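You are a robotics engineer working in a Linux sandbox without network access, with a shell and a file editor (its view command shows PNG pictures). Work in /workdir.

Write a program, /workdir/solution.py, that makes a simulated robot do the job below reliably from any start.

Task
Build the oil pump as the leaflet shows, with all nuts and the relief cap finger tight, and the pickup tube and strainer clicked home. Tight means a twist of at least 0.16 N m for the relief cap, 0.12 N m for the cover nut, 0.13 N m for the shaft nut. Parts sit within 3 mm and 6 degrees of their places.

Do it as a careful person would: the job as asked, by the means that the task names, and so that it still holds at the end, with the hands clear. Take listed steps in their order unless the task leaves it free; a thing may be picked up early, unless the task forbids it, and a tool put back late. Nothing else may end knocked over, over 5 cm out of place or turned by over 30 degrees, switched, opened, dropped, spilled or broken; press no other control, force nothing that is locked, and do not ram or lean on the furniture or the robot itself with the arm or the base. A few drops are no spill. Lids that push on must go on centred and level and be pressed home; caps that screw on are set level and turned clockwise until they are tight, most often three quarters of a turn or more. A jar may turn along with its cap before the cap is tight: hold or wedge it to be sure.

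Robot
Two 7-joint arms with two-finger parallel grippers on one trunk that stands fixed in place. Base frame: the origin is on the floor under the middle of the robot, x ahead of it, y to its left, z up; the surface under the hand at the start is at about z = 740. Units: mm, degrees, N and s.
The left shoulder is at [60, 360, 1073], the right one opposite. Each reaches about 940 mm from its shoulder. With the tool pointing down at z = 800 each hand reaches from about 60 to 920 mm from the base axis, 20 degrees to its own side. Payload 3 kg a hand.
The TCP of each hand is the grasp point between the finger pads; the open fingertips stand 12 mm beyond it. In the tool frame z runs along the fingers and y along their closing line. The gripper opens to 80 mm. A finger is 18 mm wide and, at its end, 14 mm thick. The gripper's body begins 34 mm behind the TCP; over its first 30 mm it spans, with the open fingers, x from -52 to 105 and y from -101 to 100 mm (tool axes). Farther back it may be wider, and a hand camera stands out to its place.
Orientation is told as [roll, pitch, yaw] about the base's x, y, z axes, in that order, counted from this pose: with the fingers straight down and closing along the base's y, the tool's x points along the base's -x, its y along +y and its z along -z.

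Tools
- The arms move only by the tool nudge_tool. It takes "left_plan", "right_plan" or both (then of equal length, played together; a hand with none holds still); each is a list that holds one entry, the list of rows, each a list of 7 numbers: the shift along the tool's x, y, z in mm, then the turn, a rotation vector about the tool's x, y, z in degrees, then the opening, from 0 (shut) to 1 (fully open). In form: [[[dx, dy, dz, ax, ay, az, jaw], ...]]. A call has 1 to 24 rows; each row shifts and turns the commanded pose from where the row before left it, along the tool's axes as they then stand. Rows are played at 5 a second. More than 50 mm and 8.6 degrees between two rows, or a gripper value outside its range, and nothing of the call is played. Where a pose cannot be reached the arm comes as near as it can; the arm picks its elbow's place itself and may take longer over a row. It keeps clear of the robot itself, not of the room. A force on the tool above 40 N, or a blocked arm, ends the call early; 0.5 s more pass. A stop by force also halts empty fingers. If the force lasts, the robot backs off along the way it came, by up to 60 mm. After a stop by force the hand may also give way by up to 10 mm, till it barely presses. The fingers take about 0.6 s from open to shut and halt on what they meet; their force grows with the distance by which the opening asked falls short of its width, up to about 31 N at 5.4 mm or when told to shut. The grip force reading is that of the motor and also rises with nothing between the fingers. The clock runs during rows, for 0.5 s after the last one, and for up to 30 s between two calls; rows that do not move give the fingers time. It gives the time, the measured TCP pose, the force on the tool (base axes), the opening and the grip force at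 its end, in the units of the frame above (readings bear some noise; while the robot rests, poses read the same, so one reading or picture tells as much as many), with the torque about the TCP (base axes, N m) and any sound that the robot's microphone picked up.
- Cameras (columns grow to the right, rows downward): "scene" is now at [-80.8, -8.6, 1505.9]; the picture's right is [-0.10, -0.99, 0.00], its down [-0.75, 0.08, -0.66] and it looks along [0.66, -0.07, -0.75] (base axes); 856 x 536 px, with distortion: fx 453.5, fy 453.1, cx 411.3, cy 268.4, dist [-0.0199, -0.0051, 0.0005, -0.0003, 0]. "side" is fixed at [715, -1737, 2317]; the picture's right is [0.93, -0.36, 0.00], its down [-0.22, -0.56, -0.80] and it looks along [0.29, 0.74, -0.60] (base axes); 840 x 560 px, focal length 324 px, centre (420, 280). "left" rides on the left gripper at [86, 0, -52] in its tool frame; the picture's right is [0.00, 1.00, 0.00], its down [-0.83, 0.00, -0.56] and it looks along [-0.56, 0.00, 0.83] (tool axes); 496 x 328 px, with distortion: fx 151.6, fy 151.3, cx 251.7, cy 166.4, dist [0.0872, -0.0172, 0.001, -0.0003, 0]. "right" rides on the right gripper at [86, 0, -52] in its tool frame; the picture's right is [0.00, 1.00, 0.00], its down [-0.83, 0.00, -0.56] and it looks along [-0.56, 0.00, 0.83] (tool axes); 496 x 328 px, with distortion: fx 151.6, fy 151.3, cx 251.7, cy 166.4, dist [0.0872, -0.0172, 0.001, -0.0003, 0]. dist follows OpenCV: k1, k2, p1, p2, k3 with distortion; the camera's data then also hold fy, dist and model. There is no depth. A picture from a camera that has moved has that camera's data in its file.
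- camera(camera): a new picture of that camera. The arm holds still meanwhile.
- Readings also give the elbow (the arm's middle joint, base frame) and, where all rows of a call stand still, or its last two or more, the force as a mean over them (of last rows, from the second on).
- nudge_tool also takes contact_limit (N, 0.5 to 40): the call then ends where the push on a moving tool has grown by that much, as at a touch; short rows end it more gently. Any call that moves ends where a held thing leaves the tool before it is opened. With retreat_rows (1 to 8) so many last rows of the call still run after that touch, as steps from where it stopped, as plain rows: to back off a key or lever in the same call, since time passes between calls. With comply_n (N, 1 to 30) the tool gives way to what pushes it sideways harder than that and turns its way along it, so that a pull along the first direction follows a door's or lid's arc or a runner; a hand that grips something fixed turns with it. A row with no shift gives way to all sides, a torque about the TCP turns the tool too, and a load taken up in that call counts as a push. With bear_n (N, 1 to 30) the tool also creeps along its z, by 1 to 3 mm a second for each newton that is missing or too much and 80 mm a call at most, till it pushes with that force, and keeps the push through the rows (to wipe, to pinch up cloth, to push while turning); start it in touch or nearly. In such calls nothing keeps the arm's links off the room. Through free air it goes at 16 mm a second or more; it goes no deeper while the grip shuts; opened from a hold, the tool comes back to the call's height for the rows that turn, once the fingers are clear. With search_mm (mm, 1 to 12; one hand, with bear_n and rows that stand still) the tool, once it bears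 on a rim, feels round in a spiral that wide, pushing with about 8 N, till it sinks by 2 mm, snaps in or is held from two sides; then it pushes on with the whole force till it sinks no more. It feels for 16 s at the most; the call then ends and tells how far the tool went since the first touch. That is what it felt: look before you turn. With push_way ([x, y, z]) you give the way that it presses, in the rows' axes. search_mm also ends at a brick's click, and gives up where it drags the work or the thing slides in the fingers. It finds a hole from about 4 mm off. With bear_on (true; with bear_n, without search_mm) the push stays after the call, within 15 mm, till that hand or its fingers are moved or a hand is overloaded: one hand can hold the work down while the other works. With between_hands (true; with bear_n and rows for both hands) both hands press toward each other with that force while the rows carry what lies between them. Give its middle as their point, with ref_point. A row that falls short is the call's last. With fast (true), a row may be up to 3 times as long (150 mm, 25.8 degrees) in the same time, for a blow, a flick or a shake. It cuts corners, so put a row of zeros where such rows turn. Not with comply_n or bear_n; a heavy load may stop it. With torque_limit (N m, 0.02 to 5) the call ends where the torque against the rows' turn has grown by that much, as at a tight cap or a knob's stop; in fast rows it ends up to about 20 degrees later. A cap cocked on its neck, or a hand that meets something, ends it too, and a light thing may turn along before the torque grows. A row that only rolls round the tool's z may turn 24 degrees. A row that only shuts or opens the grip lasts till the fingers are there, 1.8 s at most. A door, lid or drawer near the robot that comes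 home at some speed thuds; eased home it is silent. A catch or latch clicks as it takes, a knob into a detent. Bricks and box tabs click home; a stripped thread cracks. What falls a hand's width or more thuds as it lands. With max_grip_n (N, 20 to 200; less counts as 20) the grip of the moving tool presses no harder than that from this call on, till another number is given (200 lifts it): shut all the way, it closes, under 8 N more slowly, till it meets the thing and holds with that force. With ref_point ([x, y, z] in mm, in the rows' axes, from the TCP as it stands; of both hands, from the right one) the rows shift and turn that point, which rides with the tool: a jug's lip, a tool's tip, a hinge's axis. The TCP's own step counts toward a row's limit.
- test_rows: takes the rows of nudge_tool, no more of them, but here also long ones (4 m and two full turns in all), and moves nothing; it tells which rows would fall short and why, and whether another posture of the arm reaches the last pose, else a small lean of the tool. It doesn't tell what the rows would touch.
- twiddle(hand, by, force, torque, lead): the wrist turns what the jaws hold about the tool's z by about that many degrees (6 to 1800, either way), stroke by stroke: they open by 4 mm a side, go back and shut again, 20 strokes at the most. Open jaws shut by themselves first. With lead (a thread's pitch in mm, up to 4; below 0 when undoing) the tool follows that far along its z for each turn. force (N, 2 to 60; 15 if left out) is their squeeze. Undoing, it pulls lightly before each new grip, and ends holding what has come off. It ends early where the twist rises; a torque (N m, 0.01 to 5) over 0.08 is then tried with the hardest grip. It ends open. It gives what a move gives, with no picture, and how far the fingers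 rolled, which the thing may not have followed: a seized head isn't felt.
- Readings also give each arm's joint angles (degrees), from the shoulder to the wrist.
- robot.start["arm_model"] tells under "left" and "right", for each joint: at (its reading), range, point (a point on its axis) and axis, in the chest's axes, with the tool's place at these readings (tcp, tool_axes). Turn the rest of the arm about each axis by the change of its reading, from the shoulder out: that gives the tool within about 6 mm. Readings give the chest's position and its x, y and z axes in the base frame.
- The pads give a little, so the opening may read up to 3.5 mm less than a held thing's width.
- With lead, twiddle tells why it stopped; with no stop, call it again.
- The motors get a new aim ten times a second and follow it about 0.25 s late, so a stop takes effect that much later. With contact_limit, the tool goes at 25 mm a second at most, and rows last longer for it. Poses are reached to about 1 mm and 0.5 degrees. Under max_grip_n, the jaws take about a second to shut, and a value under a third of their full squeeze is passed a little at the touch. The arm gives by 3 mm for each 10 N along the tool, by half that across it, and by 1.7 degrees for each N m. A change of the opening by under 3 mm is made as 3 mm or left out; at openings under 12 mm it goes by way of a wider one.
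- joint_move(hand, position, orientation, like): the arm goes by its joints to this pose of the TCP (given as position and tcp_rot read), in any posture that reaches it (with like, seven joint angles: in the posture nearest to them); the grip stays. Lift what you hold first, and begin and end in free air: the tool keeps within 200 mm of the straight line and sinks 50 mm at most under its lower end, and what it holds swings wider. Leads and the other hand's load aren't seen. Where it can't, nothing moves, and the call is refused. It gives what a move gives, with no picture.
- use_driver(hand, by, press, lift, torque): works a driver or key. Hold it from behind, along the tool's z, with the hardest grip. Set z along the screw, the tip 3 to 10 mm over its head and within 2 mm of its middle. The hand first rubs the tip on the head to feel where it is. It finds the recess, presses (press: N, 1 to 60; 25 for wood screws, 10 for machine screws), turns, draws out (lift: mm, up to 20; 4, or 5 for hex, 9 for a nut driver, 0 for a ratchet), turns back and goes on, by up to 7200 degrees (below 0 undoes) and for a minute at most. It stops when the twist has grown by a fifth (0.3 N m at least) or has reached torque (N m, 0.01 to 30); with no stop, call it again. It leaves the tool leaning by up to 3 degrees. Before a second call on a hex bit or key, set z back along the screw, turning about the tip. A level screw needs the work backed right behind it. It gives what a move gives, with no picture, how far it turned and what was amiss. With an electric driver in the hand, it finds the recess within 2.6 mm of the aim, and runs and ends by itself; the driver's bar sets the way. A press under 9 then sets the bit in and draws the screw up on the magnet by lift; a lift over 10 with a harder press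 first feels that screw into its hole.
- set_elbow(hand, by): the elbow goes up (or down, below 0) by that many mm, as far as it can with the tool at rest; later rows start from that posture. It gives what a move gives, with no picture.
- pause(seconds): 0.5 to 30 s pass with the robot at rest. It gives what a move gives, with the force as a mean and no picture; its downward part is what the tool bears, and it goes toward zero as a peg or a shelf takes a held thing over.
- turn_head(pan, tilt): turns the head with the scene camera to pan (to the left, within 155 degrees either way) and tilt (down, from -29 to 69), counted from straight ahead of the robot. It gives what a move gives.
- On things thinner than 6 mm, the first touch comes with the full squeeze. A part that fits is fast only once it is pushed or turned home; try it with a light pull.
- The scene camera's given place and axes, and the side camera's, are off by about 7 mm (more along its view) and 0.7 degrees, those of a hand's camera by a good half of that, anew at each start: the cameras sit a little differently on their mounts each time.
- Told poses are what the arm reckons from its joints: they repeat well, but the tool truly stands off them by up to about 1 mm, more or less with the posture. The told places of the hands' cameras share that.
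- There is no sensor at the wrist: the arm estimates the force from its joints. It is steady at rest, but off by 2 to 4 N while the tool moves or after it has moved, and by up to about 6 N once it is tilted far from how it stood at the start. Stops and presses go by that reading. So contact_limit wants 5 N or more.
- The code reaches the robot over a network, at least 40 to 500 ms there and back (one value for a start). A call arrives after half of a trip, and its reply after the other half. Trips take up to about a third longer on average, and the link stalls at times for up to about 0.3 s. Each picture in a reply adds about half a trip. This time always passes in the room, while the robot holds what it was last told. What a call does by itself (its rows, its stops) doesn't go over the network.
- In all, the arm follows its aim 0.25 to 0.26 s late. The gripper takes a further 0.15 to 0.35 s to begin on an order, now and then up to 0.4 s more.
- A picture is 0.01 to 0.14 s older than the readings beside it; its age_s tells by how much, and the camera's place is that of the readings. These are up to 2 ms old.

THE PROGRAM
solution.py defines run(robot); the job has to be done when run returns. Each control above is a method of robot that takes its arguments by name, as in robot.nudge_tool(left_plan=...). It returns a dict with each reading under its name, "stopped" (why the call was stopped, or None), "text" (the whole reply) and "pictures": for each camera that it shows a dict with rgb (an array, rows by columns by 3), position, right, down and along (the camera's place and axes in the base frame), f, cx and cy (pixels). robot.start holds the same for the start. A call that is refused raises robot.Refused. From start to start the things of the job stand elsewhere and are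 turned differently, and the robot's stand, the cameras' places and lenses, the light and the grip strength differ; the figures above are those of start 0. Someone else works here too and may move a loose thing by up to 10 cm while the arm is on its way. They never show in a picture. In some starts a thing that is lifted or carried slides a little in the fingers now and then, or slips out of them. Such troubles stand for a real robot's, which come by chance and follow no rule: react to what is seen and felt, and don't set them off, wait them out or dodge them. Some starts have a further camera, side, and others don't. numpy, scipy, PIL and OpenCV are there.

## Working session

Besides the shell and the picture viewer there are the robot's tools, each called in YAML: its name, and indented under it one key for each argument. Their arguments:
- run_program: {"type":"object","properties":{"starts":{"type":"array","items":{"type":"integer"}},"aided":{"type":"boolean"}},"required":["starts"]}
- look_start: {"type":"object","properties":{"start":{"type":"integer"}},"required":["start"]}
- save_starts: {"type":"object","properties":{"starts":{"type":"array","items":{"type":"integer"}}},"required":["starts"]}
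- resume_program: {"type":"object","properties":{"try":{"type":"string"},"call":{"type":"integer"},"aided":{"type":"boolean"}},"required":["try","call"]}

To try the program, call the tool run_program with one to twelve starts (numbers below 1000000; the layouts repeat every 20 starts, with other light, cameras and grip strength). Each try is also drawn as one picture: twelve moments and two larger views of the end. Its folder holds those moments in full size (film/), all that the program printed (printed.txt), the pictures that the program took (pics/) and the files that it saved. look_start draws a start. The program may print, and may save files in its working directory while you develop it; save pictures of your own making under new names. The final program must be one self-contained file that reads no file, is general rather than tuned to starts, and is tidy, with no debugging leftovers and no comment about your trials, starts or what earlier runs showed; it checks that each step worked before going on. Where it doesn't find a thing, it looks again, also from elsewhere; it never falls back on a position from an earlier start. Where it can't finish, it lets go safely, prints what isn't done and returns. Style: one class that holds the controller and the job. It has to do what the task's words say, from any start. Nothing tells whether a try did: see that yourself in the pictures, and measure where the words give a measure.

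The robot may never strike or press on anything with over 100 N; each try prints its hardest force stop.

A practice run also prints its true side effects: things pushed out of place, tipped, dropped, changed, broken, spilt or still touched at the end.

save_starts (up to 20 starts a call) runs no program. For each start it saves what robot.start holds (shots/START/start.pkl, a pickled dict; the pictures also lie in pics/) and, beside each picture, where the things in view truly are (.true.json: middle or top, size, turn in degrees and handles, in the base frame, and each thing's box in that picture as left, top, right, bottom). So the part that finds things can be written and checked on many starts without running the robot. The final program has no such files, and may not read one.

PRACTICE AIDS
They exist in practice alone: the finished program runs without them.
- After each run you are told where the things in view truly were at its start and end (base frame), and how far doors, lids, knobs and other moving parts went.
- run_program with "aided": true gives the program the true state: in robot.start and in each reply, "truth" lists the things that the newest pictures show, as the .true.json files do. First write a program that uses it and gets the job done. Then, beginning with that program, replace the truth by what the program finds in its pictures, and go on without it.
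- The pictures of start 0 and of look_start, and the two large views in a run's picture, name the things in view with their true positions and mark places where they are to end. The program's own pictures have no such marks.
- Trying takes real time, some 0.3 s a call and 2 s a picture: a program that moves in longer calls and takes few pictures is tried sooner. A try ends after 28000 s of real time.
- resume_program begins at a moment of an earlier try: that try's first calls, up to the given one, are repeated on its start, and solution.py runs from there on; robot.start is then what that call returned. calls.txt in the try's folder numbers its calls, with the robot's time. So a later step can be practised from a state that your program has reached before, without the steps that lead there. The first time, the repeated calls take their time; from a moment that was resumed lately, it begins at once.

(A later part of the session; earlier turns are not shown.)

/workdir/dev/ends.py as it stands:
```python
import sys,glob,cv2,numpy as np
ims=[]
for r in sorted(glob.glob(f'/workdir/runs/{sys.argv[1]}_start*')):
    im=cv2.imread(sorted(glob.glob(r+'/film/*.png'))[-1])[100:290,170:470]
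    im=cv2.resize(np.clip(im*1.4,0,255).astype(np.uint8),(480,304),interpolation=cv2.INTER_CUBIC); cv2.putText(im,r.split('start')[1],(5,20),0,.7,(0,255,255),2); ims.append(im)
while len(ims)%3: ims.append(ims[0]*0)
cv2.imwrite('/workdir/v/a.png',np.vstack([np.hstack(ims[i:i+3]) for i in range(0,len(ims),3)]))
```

```bash
cd /workdir && cat src/80_job.py | sed -n 330,420p; cat src/70_control.py
```

```text
                if firm or forced or self.reading(hand, "moment")[2] - slack > seat.twist:
                    self.call("pause", seconds=0.5)
                    loaded = self.reading(hand, "moment")[2]
                    self.set_jaws(hand, sort.release)
                    slack = self.reading(hand, "moment")[2]
                    twists[-1] = loaded - slack
                    firm = firm + 1 if twists[-1] > 1.4 * seat.twist else 0
                    if firm == 3 or (forced and twists[-1] > 0 and max(twists[-2:]) > 1.2 * seat.twist):
                        return
            if self.opening[hand] == 0:
                self.set_jaws(hand, sort.release)
        raise Mishap("it did not get tight")

    def brace(self, way):
        """Presses the holder's fingertips against the drive gear, unless they still press on it."""
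        holder, inward = way.holder, axes_of(way.brace)[:, 2]
        if self.reading(holder, "contact_force") @ inward > -12:
            self.move(holder, shifted(way.brace, -10 * inward), step=5, contact_limit=10)
            self.trim(holder, 0.7)
            self.move(holder, shifted(way.brace, -8 * inward), shifted(way.brace, 6 * inward), step=2, contact_limit=6)
            self.play(holder, [(self.aim[holder], 0)] * 3, bear_n=20, bear_on=True)

    def screw(self, hand, seat, put, sweep, fresh):
        """Screws a nut tight; a fresh one is still at the top of its thread."""
        way = self.plan_bracing() if seat.name == "shaft nut" else None
        axis = self.run_down(hand, seat, put, sweep, way.start[3] if way else put[3]) if fresh else put[:3]
        self.release(hand, KINDS[seat.name].release)
        if way is None:
            self.tighten(hand, seat, pose_at(at_height(axis, put[2] + 0.3), put[3]), sweep, 3 * 360 // sweep)
            return
        back = shifted(way.brace, -40 * axes_of(way.brace)[:, 2])
        self.travel(way.holder, back, 0)
        try:
            self.brace(way)
            self.follow(way.turner, self.route(way.turner, shifted(way.start, 25 * UP), 33), 33)
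            self.tighten(way.turner, seat, way.start, 60, 18, way)
        finally:
            self.set_jaws(way.turner, 33)
            self.park(way.turner)
            self.follow(way.holder, [back])
            self.park(way.holder)

    def plan_bracing(self):
        shaft = placed(self.body, [*LONG_SHAFT, 0])
        way = min((bracing(holder, shaft, -yaw * SIDE[holder], self.obstacles(holder))
                   for holder in HANDS for yaw in range(60, 121, 10)), key=lambda way: way.cost)
        if way.cost == np.inf:
            raise Mishap("there is no room to hold the drive gear")
        return way

    # ----------------------------------------------------------------------- the job

    def attempt(self, step, name):
        """Tries a step several times, with both hands freed after each mishap; tells whether it worked."""
        for _ in range(12):
            try:
                for hand in set(HANDS) - self.parked if self.troubled else ():
                    self.recover(hand)
                self.troubled = False
                step()
                return True
            except (Mishap, self.robot.Refused) as trouble:
                self.troubled = True
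                print(f"{name}: {trouble}")
        return False

    def build(self):
        if self.attempt(self.survey, "survey"):
            for seat in SEATS:
                if not self.attempt(functools.partial(self.fit, seat), seat.name):
                    break
                self.fitted += 1
        for hand in sorted(HANDS, key=lambda hand: hand in self.parked):
            self.attempt(functools.partial(self.park, hand), f"{hand} arm")
        left = [seat.name for seat in SEATS[self.fitted:]]
        print("Not fitted: " + ", ".join(left) if left else "The pump is built.")


def run(robot):
    PumpBuilder(robot).build()

# --------------------------------------------------------------------------- the controller and the job

class Mishap(Exception):
    """A step did not work out; it can be tried again."""


class PumpBuilder:
    """Drives the robot and builds the pump."""

    def __init__(self, robot):
        self.robot, self.state = robot, robot.start
        self.aim = {hand: self.pose(hand) for hand in HANDS}
        self.opening = dict.fromkeys(HANDS, 80.0)
        self.mount = {hand: np.zeros(6) for hand in HANDS}
        self.held = dict.fromkeys(HANDS)
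        self.parked, self.sounds, self.troubled, self.sought = set(), "", False, False
        self.body = self.bench = self.lost_at = self.begun = None
        self.walls, self.snags, self.misses, self.rested, self.loose, self.fitted = [], [], [], [], [], 0
        self.patterns = itertools.cycle([((320, 480, 630, 780), 90, 70), ((280, 430, 580, 730), -90, 0),
                                         ((360, 520, 680, 830), 0, 130)])

    # ----------------------------------------------------------------------- moving

    def call(self, control, **arguments):
        """Runs a control that gives readings and returns why it was stopped, if it was."""
        self.state = getattr(self.robot, control)(**arguments)
        self.sounds += str(self.state.get("heard", ""))
        return self.state["stopped"] or ("out of reach" if "out of reach" in self.state["text"] else None)

    def reading(self, hand, name):
        return np.array(self.state[f"{hand}_{name}"], float)

    def pose(self, hand):
        place, (roll, pitch, yaw) = self.reading(hand, "position"), self.reading(hand, "tcp_rot")
        wrist = bearing(place - shoulder(hand)) + SIDE[hand] * self.reading(hand, "joint angles")[6]
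        return np.array([*place, wrist + wrap(yaw - wrist), pitch, roll])

    def play(self, hand, legs, step=45.0, turn=8.0, **options):
        """Takes a hand along legs, each a pose and an opening, and returns why it was stopped, if it was.

        Rows count from the commanded pose, so that is kept as the hand's aim.
        """
        self.parked.discard(hand)
        stops = [(self.aim[hand], None)]
        for goal, opening in legs:
            stops += [(pose, opening) for pose in steps_along([stops[-1][0], goal], step, turn)[1:] or [goal]]
        for first in range(0, len(stops) - 1, 24):
            batch = stops[first:first + 25]
            rows = [row_between(a, b, opening) for (a, _), (b, opening) in zip(batch, batch[1:])]
            stopped = self.call("nudge_tool", **{f"{hand}_plan": [rows]}, **options)
            self.aim[hand], self.opening[hand] = batch[-1]
            if "on the row's line" in self.state["text"]:
                self.aim[hand] = nearest_between(batch[0][0], batch[-1][0], self.pose(hand))
            elif stopped:
                self.aim[hand] = self.pose(hand)
            if self.held[hand] and self.reading(hand, "grip_width") < self.held[hand].width / 2:
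                self.lost_at, self.held[hand] = self.pose(hand)[:3], None
                raise Mishap("it slipped out of the fingers")
            if stopped:
                return stopped
        return None

    def move(self, hand, *poses, opening=None, **options):
        opening = self.opening[hand] if opening is None else opening
        corners = steps_along([self.aim[hand], *poses], 1e4, 1e4)
        return self.play(hand, [(pose, opening) for pose in corners[1:] or corners], **options)

    def shift(self, hand, vector, **options):
        return self.move(hand, shifted(self.aim[hand], vector), **options)

    def lower(self, hand, z):
        """Lowers a hand gently to a height, or till it touches something."""
        return self.move(hand, lifted(self.aim[hand], z), step=2, contact_limit=7)

    def trim(self, hand, share):
        """Takes a share of the gap between a free hand and its aim for a drift of the commanded pose."""
        self.aim[hand] = shifted(self.aim[hand], share * (self.pose(hand) - self.aim[hand])[:3])

    def set_jaws(self, hand, opening):
        self.move(hand, opening=opening)

    def turn_of(self, part):
        """The number of the first empty seat that takes a part."""
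        return next((n for n in range(self.fitted, len(SEATS)) if SEATS[n].name == part.name), len(SEATS))

    def pump_pieces(self, turn=None):
        """The pieces of the pump, as it is now or as it will be at a later seat's turn."""
        pieces = BODY_PIECES + [piece for seat in SEATS[:turn or self.fitted] for piece in seat.pieces]
        return [] if self.body is None else [placed(self.body, piece) for piece in pieces]

    def obstacles(self, hand, but=(), turn=0):
        """The solids that a hand has to keep clear of, now or at a later turn; among them is the other hand at rest."""
        resting = hull(block((200, -440 * SIDE[hand], 985), (400, -680 * SIDE[hand], 1400)))
        parts = [part for part in self.loose if self.turn_of(part) >= turn and all(part is not other for other in but)]
        return ([resting] + self.walls + self.snags + [solid(piece) for piece in self.pump_pieces(turn)]
                + [solid(piece - 3 * UP * (part.name == "rack"), 1.5) for part in parts for piece in pieces_of(part)])

    def outline(self, hand, opening=None):
        """Points on a gripper and on what it holds, in the tool's frame."""
        if self.held[hand]:
            return np.vstack([gripper_points(self.reading(hand, "grip_width")), skin(pieces_of(self.held[hand]), 6)])
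        return gripper_points(max(self.opening[hand], opening or 0))

    def route(self, hand, goal, opening=None):
        """The poses of a short, clear way: up as far as need be, round the shoulder, and down."""
        start, points, solids = self.aim[hand], self.outline(hand, opening), self.obstacles(hand)
        heights = np.arange(min(start[2], goal[2]), 1040, 20)
        if apart(start, goal) > 130 and self.loose:
            solids.append(solid(block((0, -1000, TABLE), (1200, 1000, max(map(top_of, self.loose))))))
        for least, pull, z in itertools.product((10, 2), (0, 70, 160), heights):
            ends = [lifted(end, max(z, end[2])) for end in (start, goal)]
            way = [ends[0], *swing(hand, *ends, pull), ends[1]]
            path = steps_along(way, 20, 10)
            if (all(strain(hand, pose) < np.inf for pose in path if np.abs(pose - start).max() > 10)
                    and all(gaps(points, pose, solids).min() >= least for pose in [path[-1], *path])):
                return [*way, goal]
        return None

    def travel(self, hand, goal, opening=None):
        """Takes a hand to a pose through free air, once the other hand is at rest."""
        self.park(HANDS[hand == "left"])
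        self.follow(hand, self.route(hand, goal, opening), opening)

    def follow(self, hand, way, opening=None):
        stopped = self.move(hand, *way, opening=opening) if way else "no clear way"
        if stopped == "out of reach":
            self.park(hand)
        if stopped:
            raise Mishap(f"the {hand} arm did not arrive: {stopped}")
        gap = self.pose(hand) - self.aim[hand]
        gap[3:] = wrap(gap[3:]) * (np.abs(wrap(gap[3:])).max() > 0.8)
        if np.linalg.norm(gap[:3]) > 3 or gap[3:].any():
            self.aim[hand] = self.aim[hand] + gap
            self.move(hand, way[-1])
        self.trim(hand, 0.25)
        if abs(self.reading(hand, "joint angles")[2]) > 30 and abs(way[-1][4]) < 10:
            self.call("set_elbow", hand=hand, by=100)

    def park(self, hand):
        """Takes a hand to its side, out of the other's way, and its arm back to its usual posture."""
        if hand in self.parked:
            return
        rest = pose_at((340, 560 * SIDE[hand], 1000), 0)
        way = self.route(hand, rest)
        if way is None or self.move(hand, *way):
            self.move(hand, lifted(self.aim[hand], rest[2]))
        if np.abs(self.reading(hand, "joint angles") - REST_ANGLES).max() > 20:
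            self.call("joint_move", hand=hand, position=rest[:3].tolist(), orientation=[0, 0, 0], like=REST_ANGLES)
            self.aim[hand] = rest
        self.parked.add(hand)

    # ----------------------------------------------------------------------- looking

    def look(self, hand):
        pose, load = self.pose(hand), self.held[hand]
        view = make_view(self.robot.camera(camera=hand)["pictures"][hand], axes_of(pose))
        view.tcp, view.hand = pose[:3], hand
        remount(view, self.mount[hand])
        hide_gripper(view, self.reading(hand, "grip_width"), pieces_of(load) if load else ())
        add_colour_maps(view)
        if rack_among(self.loose):
            discount_rack(view, rack_among(self.loose))
        return view

    def look_from(self, hand, poses, opening=None):
        """A picture from the first of these poses that has room, or None."""
        self.park(HANDS[hand == "left"])
        points, solids = self.outline(hand, opening), self.obstacles(hand)
        clear = (pose for pose in poses if strain(hand, pose) < 1.3 and gaps(points, pose, solids).min() > 11)
        for way in filter(None, (self.route(hand, pose, opening) for pose in itertools.islice(clear, 12))):
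            self.follow(hand, way, opening)
            return self.look(hand)
        return None

    def look_at(self, hand, place, height, yaw, back=0.0, opening=None):
        """A picture from as near as there is room to this height over a place, this yaw and this far back."""
        changes = sorted(itertools.product(range(-270, 271, 15), range(0, 200, 15), range(0, 130, 15)),
                         key=lambda change: 0.25 * abs(change[0]) + change[1] + 0.9 * change[2])
        poses = (viewpoint(place, height + higher, yaw + turn, back + further) for turn, further, higher in changes)
        return self.look_from(hand, poses, opening)

    def look_across(self, hand, yaw):
        """A picture of the pump from beside it, so that the part in the hand does not hang over its open bores."""
        centre, pump = at_height(self.body, FACE), self.pump_pieces()
        poses = [viewpoint(centre, height, yaw + turn, 45, side * aside) for turn in range(-270, 271, 15)
                 for height in (130, 160, 190) for side in (1, -1) for aside in (100, 120, 140)]
        poses.sort(key=lambda pose: apart(pose, self.aim[hand]) + 2 * apart(pose, centre) + pose[2]
                   + abs(pose[3] - yaw) / 4)
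        return self.look_from(hand, (pose for pose in poses if not covers(pump, pose, 45)))
```

```bash
cd /workdir && cat src/30_body.py src/50_room.py src/75_find.py; sed -n 1,110p src/40_parts.py
```

```text
# --------------------------------------------------------------------------- the pump's body
# Its frame has the origin in the middle of the gasket and x toward the relief valve.

FACE = 780.3
DOWEL_HOLES = ((-54.0, 0.0), (54.0, -9.0))
STUDS = ((57.0, 39.0), (-57.0, -39.0), (-57.0, 39.0), (57.0, -39.0))
LONG_SHAFT, SHORT_SHAFT = (-17.5, 0.0), (17.5, 0.0)
RELIEF, PORT = (98.0, 0.0), (15.0, 33.0)
CAVITY = ((*LONG_SHAFT, 21.8), (*SHORT_SHAFT, 21.8), (6.0, 24.2, 10.0), (0.0, -21.4, 8.0))


def in_cavity(points, margin=0.0):
    return np.any([np.hypot(points[..., 0] - x, points[..., 1] - y) < r + margin for x, y, r in CAVITY], 0)


def gasket_outline():
    cavity = np.concatenate([hole(x, y, FACE, r, int(2 * r)) for x, y, r in CAVITY])
    rim = [row for row in cavity if sum(apart(row[0], c) < c[2] + 2.5 for c in CAVITY) == 1]
    return np.concatenate([rectangle(69.6, 51.4, FACE, 10), rim] + [hole(*h, FACE, 5.3, 10) for h in DOWEL_HOLES])


GASKET = gasket_outline()


def gasket_image(view):
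    return (view.rgb[..., 1] - 0.7 * view.rgb[..., 0]) / view.bench_colour[1]


def gasket_pattern(points):
    inside = (np.abs(points[..., 0]) < 69.6) & (np.abs(points[..., 1]) < 51.4)
    holes = np.any([np.hypot(points[..., 0] - x, points[..., 1] - y) < 5.3 for x, y in DOWEL_HOLES + STUDS], 0)
    return np.where(inside, np.where(in_cavity(points) | holes, -0.3, 1.0), 0.0)


def find_gasket(view, centre, half):
    """The rough pose of the body, but for half a turn, and how well it matches the picture."""
    grid = level_grid(centre, *half, 3.0, FACE)
    image = np.minimum(sample(gasket_image(view), project(view, grid), 0.5), 1.6)
    return find_pattern(image, grid, gasket_pattern, (81, 63), range(0, 180, 4), 0.05)


def gasket_pose(view, body, reach):
    """The body's exact pose, which lies within reach of the given one, and the share of the gasket that was found."""
    if reach:
        rough = find_gasket(view, body, (reach + 90, reach + 90))[0]
        body = [*rough[:2], body[2] + wrap(rough[2] - body[2], 180)]
    return fit_outlines([view], [gasket_image(view)], lambda pose: [outline_at(pose, GASKET)], body, (5, 5, 3),
                        (6, 4, 3, 2, 2), 0.08)


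def calibrate(views, body):
    """The mounting error of a hand's camera and the body's pose, from several views of the gasket."""
    def outlines(parameters):
        for view in views:
            remount(view, parameters[3:])
        return [outline_at(parameters[:3], GASKET)] * len(views)

    images = [gasket_image(view) for view in views]
    fits = [fit_outlines(views, images, outlines, [*np.add(body, (0, 0, half)), 0, 0, 0, 0, 0, 0],
                         [10, 10, 3, 4, 4, 4, 0.5, 0.5, 0.5], (12, 9, 6, 4, 3, 2, 2), 0.08) for half in (0, 180)]
    found, share = max(fits, key=lambda fit: fit[1])
    return found[3:], found[:3], share


# --------------------------------------------------------------------------- room for the gripper
# A pose of the tool is an array of x, y, z, yaw, pitch and roll. Its yaw follows the wrist beyond a half turn.

SIDE = {"left": 1, "right": -1}
UPPER_ARM, FOREARM = 327.0, 393.0
REST_ANGLES = [-18, -32, -18, 160, -12, 51, -25]
CAMERA = np.array([86.0, 0.0, -52.0])
HAND_PIECES = [block((-21, -101, -64), (21, 101, -34.5)), block((-33, -101, -110), (33, 101, -50)),
               block((-53, -17, -110), (-21, 17, -44)), block((21, -22, -85), (106, 22, -44)),
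               drum(-270, -110, 58, corners=10)]
BODY_PIECES = ([slab(70, 52, 8, TABLE, FACE), drum(TABLE, FACE, 18, at=RELIEF), drum(FACE, 790.1, 12, at=RELIEF)]
               + [drum(FACE, 803, 5, at=place) for place in STUDS])


def pose_at(place, yaw, pitch=0.0, roll=0.0):
    return np.array([*place, yaw, pitch, roll], float)


def axes_of(pose):
    return tool_axes(*pose[3:])


def pose_with(place, axes, near=0.0):
    """The pose of a tool with these axes, with the yaw that is nearest to a given one."""
    rest = axes @ tool_axes(0)
    yaw, roll = np.degrees(np.arctan2([rest[1, 0], rest[2, 1]], [rest[0, 0], rest[2, 2]]))
    return pose_at(place, near + wrap(yaw - near), -np.degrees(np.arcsin(np.clip(rest[2, 0], -1, 1))), roll)


def shifted(pose, shift):
    return pose + [*shift, 0, 0, 0]


def lifted(pose, z):
    return pose_at(at_height(pose, z), *pose[3:])


def yawed(pose, angle):
    return pose + [0, 0, 0, angle, 0, 0]


def steps_along(poses, length, turn):
    """The poses, with so many more between them that no step is longer or turns further than this."""
    path = [poses[0]]
    for a, b in zip(poses, poses[1:]):
        count = max(np.linalg.norm((b - a)[:3]) / length, np.linalg.norm((b - a)[3:]) / turn)
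        path += list(np.linspace(a, b, int(np.ceil(count - 1e-9)) + 1)[1:])
    return path


def nearest_between(a, b, pose):
    """The pose on the line from a to b whose place is nearest to that of a third one."""
    way = (b - a)[:3]
    return a + (b - a) * ((pose - a)[:3] @ way) / (way @ way + 1e-9)


def row_between(a, b, opening):
    return [*axes_of(a).T @ (b - a)[:3], *turn_between(axes_of(a), axes_of(b)), opening / 80]


def shoulder(hand):
    return np.array([60.0, 360.0 * SIDE[hand], 1073.0])


def strain(hand, pose):
    """How awkward a pose is for an arm; infinite where the arm's length or its last joint rule it out.

    It grows with the arm's stretch, with the twist of its last joint and where the wrist has to bend backward.
    """
    fingers = axes_of(pose)[:, 2]
    out = pose[:3] - 207 * fingers - shoulder(hand)
    wrist = out @ fingers, np.linalg.norm(np.cross(out, fingers)) - 88
    stretch, twist = np.hypot(*wrist), SIDE[hand] * (pose[3] - bearing(out))
    if not (190 < stretch < 716 and -195 < twist < 105):
        return np.inf
    forearm = 12 + np.degrees(np.arccos((stretch ** 2 + FOREARM ** 2 - UPPER_ARM ** 2) / (2 * stretch * FOREARM)))
    bend = bearing(wrist) - forearm
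    return (float(ramp(stretch, 560, 716) ** 2 + 4 * ramp(stretch, 300, 190) ** 2 + 8 * ramp(bend, -18, -30))
            + 0.4 * ((twist + 45) / 150) ** 4)


def swing(hand, start, goal, pull):
    """Poses on an arc round the shoulder from one pose to another, drawn in by pull where the arm has room."""
    centre = shoulder(hand)
    ends = [(apart(end, centre) - np.clip(apart(end, centre) - 400, 0, pull), bearing(end[:3] - centre), *end[2:])
            for end in (start, goal)]
    return [np.array([*(centre + reach * heading(angle))[:2], *rest])
            for reach, angle, *rest in np.linspace(*ends, int(abs(ends[0][1] - ends[1][1]) / 25) + 2)]


def finger_pieces(opening, sides=(1, -1)):
    """The fingers in the tool's frame."""
    y = opening / 2
    tip = block((-9, y, -8), (9, y + 14, 12))
    shank = np.vstack([block((-9, y + 4, -6), (9, y + 17, -6)), block((-11, y + 16, -35), (11, y + 33, -35))])
    return [piece * [1, side, 1] for piece in (tip, shank) for side in sides]


def skin(pieces, step):
    """Points about a step apart on the faces of convex pieces."""
    points = list(pieces)
    for piece in pieces:
        for a, b, c in piece[ConvexHull(piece).simplices]:
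            count = int(np.ptp([a, b, c], axis=0).max() / step * 1.5) + 1
            u, v = np.array(np.triu_indices(count + 1))[..., None] / count
            points.append(a + v * (b - a) + u * (c - b))
    points = np.vstack(points)
    return points[np.unique(np.rint(points / step), axis=0, return_index=True)[1]]


FINGER_SKIN = skin(finger_pieces(0, [1]), 3.5)
HAND_SKIN = np.vstack([skin(HAND_PIECES[:4], 8), skin(HAND_PIECES[4:], 25)])


def finger_points(opening):
    finger = FINGER_SKIN + [0, opening / 2, 0]
    return np.vstack([finger, finger * [1, -1, 1]])


def gripper_points(opening):
    return np.vstack([finger_points(opening), HAND_SKIN])


def hull(corners, margin=0.0):
    """A convex obstacle, as its faces and its box."""
    faces = np.unique(ConvexHull(corners).equations.round(5), axis=0) - [0, 0, 0, margin]
    return Record(faces=faces, low=corners.min(0) - margin, high=corners.max(0) + margin)


def solid(corners, margin=0.0):
    """A convex obstacle that reaches down to the bench."""
    return hull(np.vstack([corners, corners * [1, 1, 0] + (TABLE - 20) * UP]), margin)


def gaps(points, pose, solids, horizon=20.0):
    """The gaps, up to the horizon, from points in the tool's frame to each solid and, last, to the bench."""
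    points = points @ axes_of(pose).T + pose[:3]
    points = points[np.argsort(points[:, 2])]
    low, high, found = points.min(0) - horizon, points.max(0) + horizon, [horizon]
    for body in solids:
        if (body.low < high).all() and (body.high > low).all():
            near = points[:np.searchsorted(points[:, 2], body.high[2] + horizon)]
            near = near[((near > body.low - horizon) & (near < body.high + horizon)).all(1)]
            if len(near):
                found.append((near @ body.faces[:, :3].T + body.faces[:, 3]).max(1).min())
    return np.array(found + [points[0, 2] - TABLE])


def crowding(points, pose, solids, least=1.5):
    """How tight the room is at a pose; infinite where a gap is narrower than least."""
    *found, over_bench = gaps(points, pose, solids)
    if min(found) < least or over_bench < 0.5:
        return np.inf
    return float(np.exp((4 - np.array(found)) / 3).sum()) + 10 * (min(found) < 1.5)


def hide_gripper(view, opening, load=()):
    """Marks what the gripper and the pieces that it holds cover in its own camera's picture."""
    palm = [block((-21, y, -36), (21, y + 50, -34.5)) for y in range(-100, 100, 50)]
    hide(view, [piece @ view.tool.T + view.tcp for piece in finger_pieces(opening) + palm + list(load)])
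    view.clear[-22:] = 0


def viewpoint(place, height, yaw, back, aside=0.0):
    """The tool's pose that has its camera so far above, behind and beside a place."""
    return pose_at(place + about_z(yaw) @ [-back, aside, height] - tool_axes(yaw) @ CAMERA, yaw)


def grip_pose(part, yaw, pitch=0.0, roll=0.0):
    """The pose at which the tool takes a part, with the fingertips clear of what it rests on.

    On a lying part the tool rolls about the part's axis.
    """
    axes = turned(roll * part.axes[:, 2]) @ tool_axes(yaw, pitch) if part.tilt % 180 else tool_axes(yaw, pitch, roll)
    place = part.foot + part.axes @ part.kind.hold - PAD * axes[:, 2]
    tips = part.floor + 1.5 if part.tilt else part.foot[2] + part.kind.hold[2] + PAD - 12
    place[2] = max(place[2], tips + np.abs(axes[2]) @ [9, part.kind.opening / 2 + 14, 12])
    return pose_with(place, axes, yaw)


def turns_to(yaw, period):
    """All yaws of the wrist that are a whole number of periods from this one."""
    return wrap(yaw, period) + period * np.arange(-(270 // period) - 1, 270 // period + 2)
    def scan(self, places, turn=0):
        """Pictures of the bench from above these places, each taken by the hand of that side, turned inward by turn."""
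        hands = [HANDS[int(y < -100)] for _, y in places]
        views = [self.look_at(hand, np.array([x, y, TABLE]), 240, -SIDE[hand] * (90 if x > 700 else turn), opening=0)
                 for hand, (x, y) in sorted(zip(hands, places), key=lambda stop: stop[0] in self.parked)]
        return [view for view in views if view]

    def scan_rows(self, rows, shift=0, turn=0):
        columns = enumerate((420, 210, 0, -200, -410, -620))
        return self.scan([(x, y + shift) for column, y in columns for x in rows[::(-1) ** column]], turn)

    def map_room(self, views):
        self.bench, (leaflet, *boxes) = map_bench(views)
        self.walls = [solid(leaflet, 3)] + [solid(box, 15) for box in boxes]

    def calibrate_cameras(self, views):
        """Finds the body and, from its gasket, how each hand's camera sits on its mount."""
        guesses, tried = [find_gasket(view, (600, -100), (330, 450)) for view in views], []
        for _ in range(4):
            for hand in HANDS:
                self.park(hand)
            scene = add_colour_maps(make_view(self.robot.camera(camera="scene")["pictures"]["scene"]))
            guesses.append(find_gasket(scene, (600, -100), (330, 450)))
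            self.body = max(guesses, key=lambda guess: guess[1] - sum(apart(guess[0], at) < 30 for at in tried))[0]
            centre, shares = at_height(self.body, FACE), []
            tried.append(centre)
            for hand in sorted(HANDS, key=lambda hand: apart(shoulder(hand), centre)):
                yaw = bearing(centre - shoulder(hand))
                close = [self.look_at(hand, centre, height, yaw + turn, back)
                         for turn, height, back in ((0, 200, 0), (0, 130, 90), (80, 130, 30), (-80, 130, 30))]
                close = [view for view in close if view]
                if not close:
                    break
                start = max((find_gasket(view, centre, (140, 140)) for view in close), key=lambda guess: guess[1])[0]
                self.mount[hand], found, share = calibrate(close, self.body if shares else start)
                if share < 0.6:
                    break
                self.body = self.body if shares else found
                shares.append(share)
            if len(shares) == len(HANDS):
                return
        raise Mishap("the pump's body was not found")

    def survey(self):
        """Finds the body, the bench's free room and the parts."""
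        views = self.scan_rows((300, 450))
        self.map_room(views)
        self.calibrate_cameras(views[1::3])
        for view in views:
            remount(view, self.mount[view.hand])
        views += self.scan_rows((605, 760))
        self.map_room(views)
        self.update_map(views, 0.22)
        for part in [part for part in self.loose if part.score < (0.5 if part.tilt else 0.42) and part.name != "rack"]:
            self.lose(part)
            self.search()
            self.sought = False
        if len(self.loose) < len(SEATS) + 1:
            self.search()

    def update_map(self, views, poorest):
        """Adds to the map those parts that it lacks and that the views show."""
        wanted = ["rack"] + [seat.name for seat in SEATS[self.fitted:]]
        for part in self.loose:
            wanted.remove(part.name)
        self.loose = find_parts(views, wanted, self.loose, self.pump_pieces(), self.bench, poorest)

    def forget(self, part):
        self.loose = [other for other in self.loose if other is not part]

    def lose(self, part):
        self.forget(part)
        self.lost_at = middle_of(part)

    def check_map(self, views, parts):
        """Takes those of these parts off the map that the views do not show in their places."""
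        for part in parts:
            if match_part(views_of(views, part.foot, 4), part, 6).score < 0.25:
                self.forget(part)

    def search(self):
        """Looks for what the map lacks: once round the place where a part was lost, else all over the bench."""
        count, near = len(self.loose), None if self.sought else self.lost_at
        self.lost_at, self.sought = None, True
        if near is not None:
            views = self.scan([near[:2] + way for way in ((-150, 80), (-150, -80), (0, -80), (0, 80))])
            self.check_map(views, [part for part in self.loose if part.name != "rack" and apart(part.foot, near) < 140])
            self.update_map(views, 0.36)
        if len(self.loose) <= count:
            views = self.scan_rows(*next(self.patterns))
            self.check_map(views, self.loose)
            self.update_map(views, 0.22)

    def inspect(self, hand, part, yaw):
        """A part as it shows from close above; it takes the place of the roughly known one on the map."""
        sort, top = part.kind, at_height(middle_of(part), top_of(part))
        view = self.look_at(hand, top, 70 + 0.7 * sort.radius, yaw, 10 + 0.4 * sort.radius, sort.opening)
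        self.forget(part)
        beside = [piece for other in self.loose if other.name != "rack" for piece in pieces_of(other)]
        found = recognise(view, part, self.pump_pieces() + beside) if view else part
        if view and part.name == "relief cap":
            found = cap_pose(view, found)
        if found.score < (0.3 if apart(middle_of(found), top) < 7 else 0.45):
            self.lose(part)
            raise Mishap("it is no longer where it was seen")
        self.loose.append(found)
        return found

    def locate_body(self, hand, yaw):
        """Measures where the body stands now, by its gasket or by the cover on it."""
        names = [seat.name for seat in SEATS[:self.fitted]]
        centre, higher = at_height(self.body, FACE), 70 * ("tube" in names)
        looks = [(functools.partial(self.look_at, hand, centre, height + higher, yaw + turn, 45), reach)
                 for height, turn, reach in ((130, 0, 0), (130, 60, 0), (200, -60, 130), (200, 0, 130))]
        for look, reach in [(functools.partial(self.look_across, hand, yaw), 0)] * bool(self.held[hand]) + looks:
            view = look()
            if view is None:
                continue
            if "cover" in names:
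                found, share = covered_pose(view, self.body, reach, SEATS[names.index("cover") + 1:self.fitted])
            else:
                found, share = gasket_pose(view, self.body, reach)
            if share > (0.3 if "tube" in names else 0.5):
                self.body = found
                return
        raise Mishap("the pump's body was not found")


# --------------------------------------------------------------------------- the loose parts
# A part's frame has the origin under its foot and z up its axis. Its shape is a list of convex pieces.

def drum(z0, z1, radius, top_radius=None, corners=20, at=(0, 0)):
    ring = heading(np.arange(corners) * 360.0 / corners)
    return np.vstack([radius * ring + [*at, z0], (top_radius or radius) * ring + [*at, z1]])


def hexagon(z0, z1, across_flats):
    """A hexagon with its corners on the x axis, so that fingers closing along y meet its flats."""
    return drum(z0, z1, across_flats / np.sqrt(3), corners=6)


def block(low, high):
    return np.array(list(itertools.product(*zip(low, high))), float)


def slab(half_x, half_y, corner, z0, z1):
    return np.vstack([drum(z0, z1, corner, corners=8, at=(sx * (half_x - corner), sy * (half_y - corner)))
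                      for sx in (-1, 1) for sy in (-1, 1)])


def teeth(z0, z1):
    return [drum(z0, z1, 13)] + [block((10, -2.2, z0), (21, 2.2, z1)) @ about_z(36 * k).T for k in range(10)]


def kind(count, colour, shape, grip=(0, 0, 0, 0), period=0, flats=10, seen=None, shaft=None, light=(-9, 9),
         hue=(-9, 9), lies=(), across=0, crown=None):
    """A kind of part.

    grip: the height of the TCP over its foot, the width that reads, and the openings to take it and to let it go.
    across: the turn of the hand that takes it. flats: the turn between two ways to take it.
    crown: the height at which fingertips that are set on it come to rest.
    period: the turn after which its silhouette is the same (0: round).
    seen: the pieces that show their own colour when it stands, as polished flanks mirror the bench;
    shaft: such a flank in front of them. light, hue: the ranges of its mean brightness and hue.
    lies: the tilts at which it can rest when it has fallen over.
    """
    corners = np.vstack(shape)
    return Record(count=count, colour=colour, shape=shape, period=period, flats=flats, seen=seen, shaft=shaft,
                  light=light, hue=hue, lies=lies, across=across, hold=(grip[0] - PAD) * UP, width=grip[1],
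                  opening=grip[2], release=grip[3], height=corners[:, 2].max(), crown=crown or corners[:, 2].max(),
                  radius=np.hypot(corners[:, 0], corners[:, 1]).max())


RACK = 14.0  # the height of the wooden rack, in whose holes the dowels stand
IN_RACK = TABLE + 4  # the floor of those holes
PROPPED = (64, 90.5)  # the tube's tilts with one end on the rack
LEANING = (50,)  # a dowel's tilt in a wide hole of the rack
PAD = 4.0  # how far beyond the TCP a part's hold lies
DOME = [drum(21, 29, 14), drum(29, 31, 14, 12)]
BRASS, COPPER = (0.0, 0.27), (0.3, 0.7)
KINDS = {
    "rack": kind(1, "wood", [block((-105, -65, 0), (105, 65, RACK))], period=180),
    "dowel": kind(2, "grey", [drum(0, 42, 5)], (42, 8.8, 30, 17), seen=[drum(40, 42, 4.7)], lies=(90,)),
    "short gear": kind(1, "grey", [drum(8, 32, 20.5), drum(0, 66, 7)], (64, 13.5, 36, 24), period=36,
                       seen=[drum(30, 32, 17.5), drum(64, 66, 7)], shaft=[drum(32, 56, 7)], lies=(31, 90, 113)),
    "long gear": kind(1, "grey", [drum(8, 32, 20.5), drum(0, 85, 7), drum(85, 100, 5)], (69, 13.5, 36, 24), period=36,
                      seen=[drum(30, 32, 17.5), drum(84, 100, 5.5)], shaft=[drum(32, 76, 7)], lies=(31, 90, 103)),
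    "plunger": kind(1, "warm", [drum(0, 26, 8)], (31, 14.3, 36, 24), hue=BRASS, lies=(90,)),
    "spring": kind(1, "blue", [drum(0, 36, 7.5)], (38, 13.5, 36, 24), lies=(90,)),
    "relief cap": kind(1, "grey", [hexagon(0, 21, 30) @ about_z(30), *DOME], (23, 29.5, 52, 43), period=60, flats=60,
                       across=30, seen=[hexagon(19, 21, 30) @ about_z(30), *DOME], light=(-9, -0.35), lies=(90, 180)),
    "cover": kind(1, "grey", [slab(70, 52, 8, 0, 10), block((-33, -16, 10), (33, 16, 22)), drum(10, 24, 13, at=PORT)],
                  (25, 65.5, 80, 80), period=180, flats=180, light=(0.1, 9), across=90, crown=22),
    "bush": kind(2, "warm", [drum(0, 17, 10), drum(17, 25, 13)], (30, 25, 46, 36), hue=COPPER, lies=(80, 180)),
    "cover nut": kind(4, "grey", [drum(0, 3, 11), hexagon(3, 11, 16)], (16.5, 15.5, 38, 26), flats=60,
                      light=(-0.3, 9), lies=(110, 180)),
    "drive gear": kind(1, "grey", [drum(0, 10, 32), drum(10, 20, 15)], (24, 29.6, 50, 40), light=(-9, -0.15),
                       lies=(180,)),
    "shaft nut": kind(1, "warm", [drum(0, 3, 13), hexagon(3, 11, 19)], (16.5, 18.5, 42, 31), flats=60, hue=BRASS,
                      lies=(110, 180)),
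    "tube": kind(1, "warm", [drum(0, 60, 9), drum(13, 16, 13), drum(60, 72, 9, 26.5), drum(72, 82, 26.5)],
                 (81, 52, 76, 68), hue=BRASS, lies=(77.1, 180)),
    "strainer": kind(1, "grey", [drum(0, 12, 29)], (14, 56.7, 78, 74), light=(0.0, 9)),
}


def make_part(name, middle, yaw=0.0, tilt=0.0, floor=TABLE):
    """A part that rests on the floor with the middle of its axis over a place; its axis leans toward yaw."""
    axes = about_z(yaw) @ turned([0, tilt, 0])
    lowest = (np.vstack(KINDS[name].shape) @ axes[2]).min()
    foot = at_height(np.asarray(middle[:2]) - axes[:2, 2] * KINDS[name].height / 2, floor - lowest)
    return Record(name=name, kind=KINDS[name], foot=foot, axes=axes, yaw=yaw, tilt=tilt, floor=floor, score=0.0)


def fallen_tilts(name, floor):
    return KINDS[name].lies + LEANING * (floor == IN_RACK)


def along_axis(part, height):
    return part.foot + height * part.axes[:, 2]


def middle_of(part):
    return along_axis(part, part.kind.height / 2)


def pieces_of(part, pieces=None):
    return [piece @ part.axes.T + part.foot for piece in pieces or part.kind.shape]


def frame_round(view, pieces, margin):
    """The corner and shape of a window that holds the pieces' picture."""
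    pixels = project(view, np.vstack(pieces))
    low = np.floor(pixels.min(0) - margin)
    return low, tuple(np.minimum(np.ceil(pixels.max(0) + margin - low).astype(int) + 1, 600)[::-1])
```

```bash
cd /workdir && python dev/ends.py 038; cat dev/hook.py dev/full.py dev/sub.py; ls dev runs | head -100
```

```text
import pickle, time, traceback
KNOWN={h+k for h in HANDS for k in('_position','_tcp_rot','_contact_force','_moment','_grip_width','_grasp_force','_joint angles','_elbow','_mean force')}|{h+" joints allow a turn about the tool's z of" for h in HANDS}|{'clock','chest position','chest axes','head pan, tilt','stopped','stops so far'}
class Spy:
    """wraps the robot: logs calls, saves pictures"""
    def __init__(s,robot): s.r=robot; s.start=robot.start; s.n=0; s.last=robot.start; s.tag='x'; s.truth=None; s.Refused=robot.Refused; s.log=open('log.txt','w'); s.job=None; s.t0=time.process_time(); s.budget=600
    def __getattr__(s,name):
        def f(**kw):
            if time.process_time()-s.t0>(s.budget): raise RuntimeError('cpu budget')
            o=getattr(s.r,name)(**kw); s.n+=1
            if 'left_position' in o:
                s.last=o; hs=[h for h in HANDS if h+'_plan' in kw or kw.get('hand')==h] or HANDS
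                for h in hs:
                    ex={k:v for k,v in kw.items() if not k.endswith('_plan') and k!='hand'}
                    extra=[l[:200] for l in o["text"].split("\n") if l.split(':')[0] not in KNOWN]
                    st=(o['stopped'] or '').replace("the force on the tool changed by as much as was asked","touch").split("; the commanded")[0]
                    print(f"#{s.n} t{o['clock']} {name[:5]}{len(kw.get(h+'_plan',[[]])[0])} {h[0]} {o[h+'_position']} {o[h+'_tcp_rot']} F{o[h+'_contact_force']} M{o[h+'_moment'][2]} w{o[h+'_grip_width']} g{o[h+'_grasp_force']:.0f} j{[int(a) for a in o[h+'_joint angles']]}",ex or '',st,extra or '',file=s.log,flush=True)
            elif name=='camera':
                h=kw['camera']; d=dict(o['pictures'][h]); d['read']={k:v for k,v in s.last.items() if k not in('pictures','arm_model','text','truth')}; d['truth']=s.truth=o.get('truth'); d['hand']=h
                j=s.job; d['mount']=j.mount.get(h); d['body']=j.body; d['held']=slim(j.held.get(h)); d['loose']=[slim(p) for p in j.loose]; d['nfit']=j.fitted
                pickle.dump(d,open(f'{s.n:04d}_{s.tag}.pkl','wb')); print(f'#{s.n} camera {h} {s.tag}',file=s.log,flush=True)
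            else: print(f'#{s.n} {name}',o['text'][:300].replace('\n',' | '),file=s.log,flush=True)
            return o
        return f
def slim(p): return p and {k:v for k,v in vars(p).items() if k!='kind'}

NM={'long-shaft gear':'long gear','short-shaft gear':'short gear','relief plunger':'plunger','relief spring':'spring','flanged bush':'bush','pump cover':'cover','pickup tube':'tube','pickup strainer':'strainer'}
I=lambda a:np.rint(a).astype(int).tolist()
feels=[]
def instrument(j,spy):
    def say(*a): print('>',*a,file=spy.log,flush=True)
    def wrapm(name,pre=None,post=None):
        f=getattr(j,name)
        def g(*a,**k):
            if pre: pre(*a,**k)
            r=f(*a,**k)
            if post: post(r,*a,**k)
            return r
        setattr(j,name,g)
    def tag(t): spy.tag=t.replace(' ','-')
    def near(name,p):
        T=[t for t in spy.truth or [] if NM.get(t['name'],t['name'])==name]
        return min(T,key=lambda t:np.linalg.norm(np.subtract(t['centre'],p))) if T else None
    def tdiff(p):
        m=middle_of(p); t=near(p.name,m)
        return f"true-est {np.round(np.subtract(t['centre'],m),1).tolist()} yaw {t['yaw']}/{p.yaw:.0f} tilt {t['tilt']}" if t else ''
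    def heldtrue(hand):
        h=j.held[hand]
        if h and spy.truth:
            P=j.pose(hand); A=axes_of(P); m=P[:3]+A@middle_of(h); t=near(h.name,m)
            if t:
                d=np.subtract(t['centre'],m); say('held',h.name,(A.T@d).round(1).tolist(),'tilt',t['tilt'])
                if np.abs(d).max()>2 or t['tilt']>2: print(f"  #{spy.n} SLID {h.name} tool {(A.T@d).round(1).tolist()} tilt {t['tilt']}")
    def bodytrue():
        t=near('oil pump body',[600,0,770])
        return (np.r_[np.array(t['centre'][:2])-23.4*heading(t['yaw'])[:2],t['yaw']]-j.body).round(1).tolist() if t else ''
    wrapm('survey',lambda:tag('survey'),lambda r:print(f"survey t{j.state['clock']:.0f} n{len(j.loose)}",[(p.name,p.tilt,round(p.score,2)) for p in j.loose if p.score<.45 or (p.tilt and p.name!='tube')]))
    wrapm('fit',lambda s:say('FIT',s.name,j.fitted),lambda r,s:say('DONE',s.name))
    old={}
    wrapm('search',lambda:(old.update({id(p):p for p in j.loose}),tag('search'),print(f'  #{spy.n} search',j.lost_at is not None and I(j.lost_at))),lambda r:print('   found',[(p.name,I(middle_of(p)),p.tilt,round(float(p.score),2)) for p in j.loose if id(p) not in old]))
    wrapm('inspect',lambda h,p,y:tag('nadir_'+p.name),lambda r,h,p,y:say('inspect',p.name,round(r.score,2),(middle_of(r)-middle_of(p)).round(1).tolist(),tdiff(r)))
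    wrapm('hover',lambda pl:(tag('hover_'+pl.part.name),say('plan',pl.hand,'direct' if pl.direct else 'ROUGH' if pl.rough else 'RELAY',round(pl.cost,1),I(pl.pick),I(pl.put),pl.sweep)),lambda r,pl:r or print(f'  #{spy.n} hover doubt',pl.part.name))
    wrapm('locate_body',lambda h,y:tag('body'),lambda r,h,y:(say('body',j.body.round(1).tolist(),bodytrue()),heldtrue(h)))
    wrapm('look_across',None,lambda r,h,y:say('across',I((j.pose(h)[:3]-at_height(j.body,0))@about_z(j.body[2])),r is not None))
    wrapm('feel_top',None,lambda r,h,s:(say('proud',round(r,1)),abs(r)>1.2 and print(f'  #{spy.n} proud {s.name} {r:.1f}')))
    wrapm('feel_for_hole',lambda h:say('feel'),lambda r,h:feels.append(j.held[h].name.split()[-1]+'' if r else j.held[h].name+f'!{spy.n}'))
    wrapm('wind_down',lambda *a:say('wind'))
    wrapm('take_again',lambda s:print(f'  #{spy.n} take again',s.name))
    wrapm('set_down',lambda h,g,y:print(f'  #{spy.n} set down',g.name,g.tilt,'ROUGH'*(j.held[h].width==9)))
    wrapm('recover',lambda h:print(f'  #{spy.n} recover',h))
    wrapm('tighten',lambda *a:say('tighten'),lambda *a:say('tight'))
    def inhand(h,seat,*a):
        if seat.name in BULKY: tag('held_'+seat.name); j.look(h); heldtrue(h)
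    wrapm('insert',inhand)
def run(robot):
    spy=Spy(robot); j=PumpBuilder(spy); spy.job=j; t0=time.process_time(); instrument(j,spy)
    try: j.build()
    except Exception: traceback.print_exc(file=__import__('sys').stdout)
    print('feels',' '.join(feels))
    print(f"end t{j.state['clock']:.0f} cpu{time.process_time()-t0:.0f} calls{spy.n}")
def sub(p,*pairs):
    p='/workdir/src/'+p; s=open(p).read()
    for a,b in zip(pairs[::2],pairs[1::2]):
        assert s.count(a)==1,(p,a,s.count(a)); s=s.replace(a,b)
    open(p,'w').write(s)
def cut(p,a,b,new):
    p='/workdir/src/'+p; s=open(p).read(); i=s.index(a); k=s.index(b,i+1) if b else len(s)
    open(p,'w').write(s[:i]+new+s[k:])
dev:
a1.py
a2.py
a3.py
a4.py
a5.py
a6.py
a7.py
a8.py
a9.py
arm.py
b1.py
b2.py
b3.py
b4.py
b5.py
b6.py
b7.py
base.py
c1.py
c2.py
cal.pkl
cal0.pkl
chaos.py
close.pkl
crop.py
d1.py
d10.py
d11.py
d2.py
d3.py
d4.py
d5.py
d6.py
d7.py
d8.py
d9.py
e1.py
e10.py
e11.py
e12.py
e13.py
e14.py
e15.py
e16.py
e2.py
e3.py
e4.py
e5.py
e6.py
e7.py
e8.py
e9.py
ends.py
f1.py
f2.py
f3.py
fit.py
found.pkl
full.py
g1.pkl
g1.py
g2.py
g3.py
g4.py
h1.py
hook.py
j6.py
jb.py
kin.py
l119.pkl
lay.py
lay0.pkl
lay1.pkl
lg.sh
mont.py
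p1.py
p10.py
p2.py
p3.py
p4.py
p5.py
p6.py
p7.py
p8.py
p9.py
q1.py
q2.py
q3.py
q4.py
q5.py
q6.py
q7.py
q8.py
r1.py
r2.py
r3.py
r4.py
r5.py
s1.py
```

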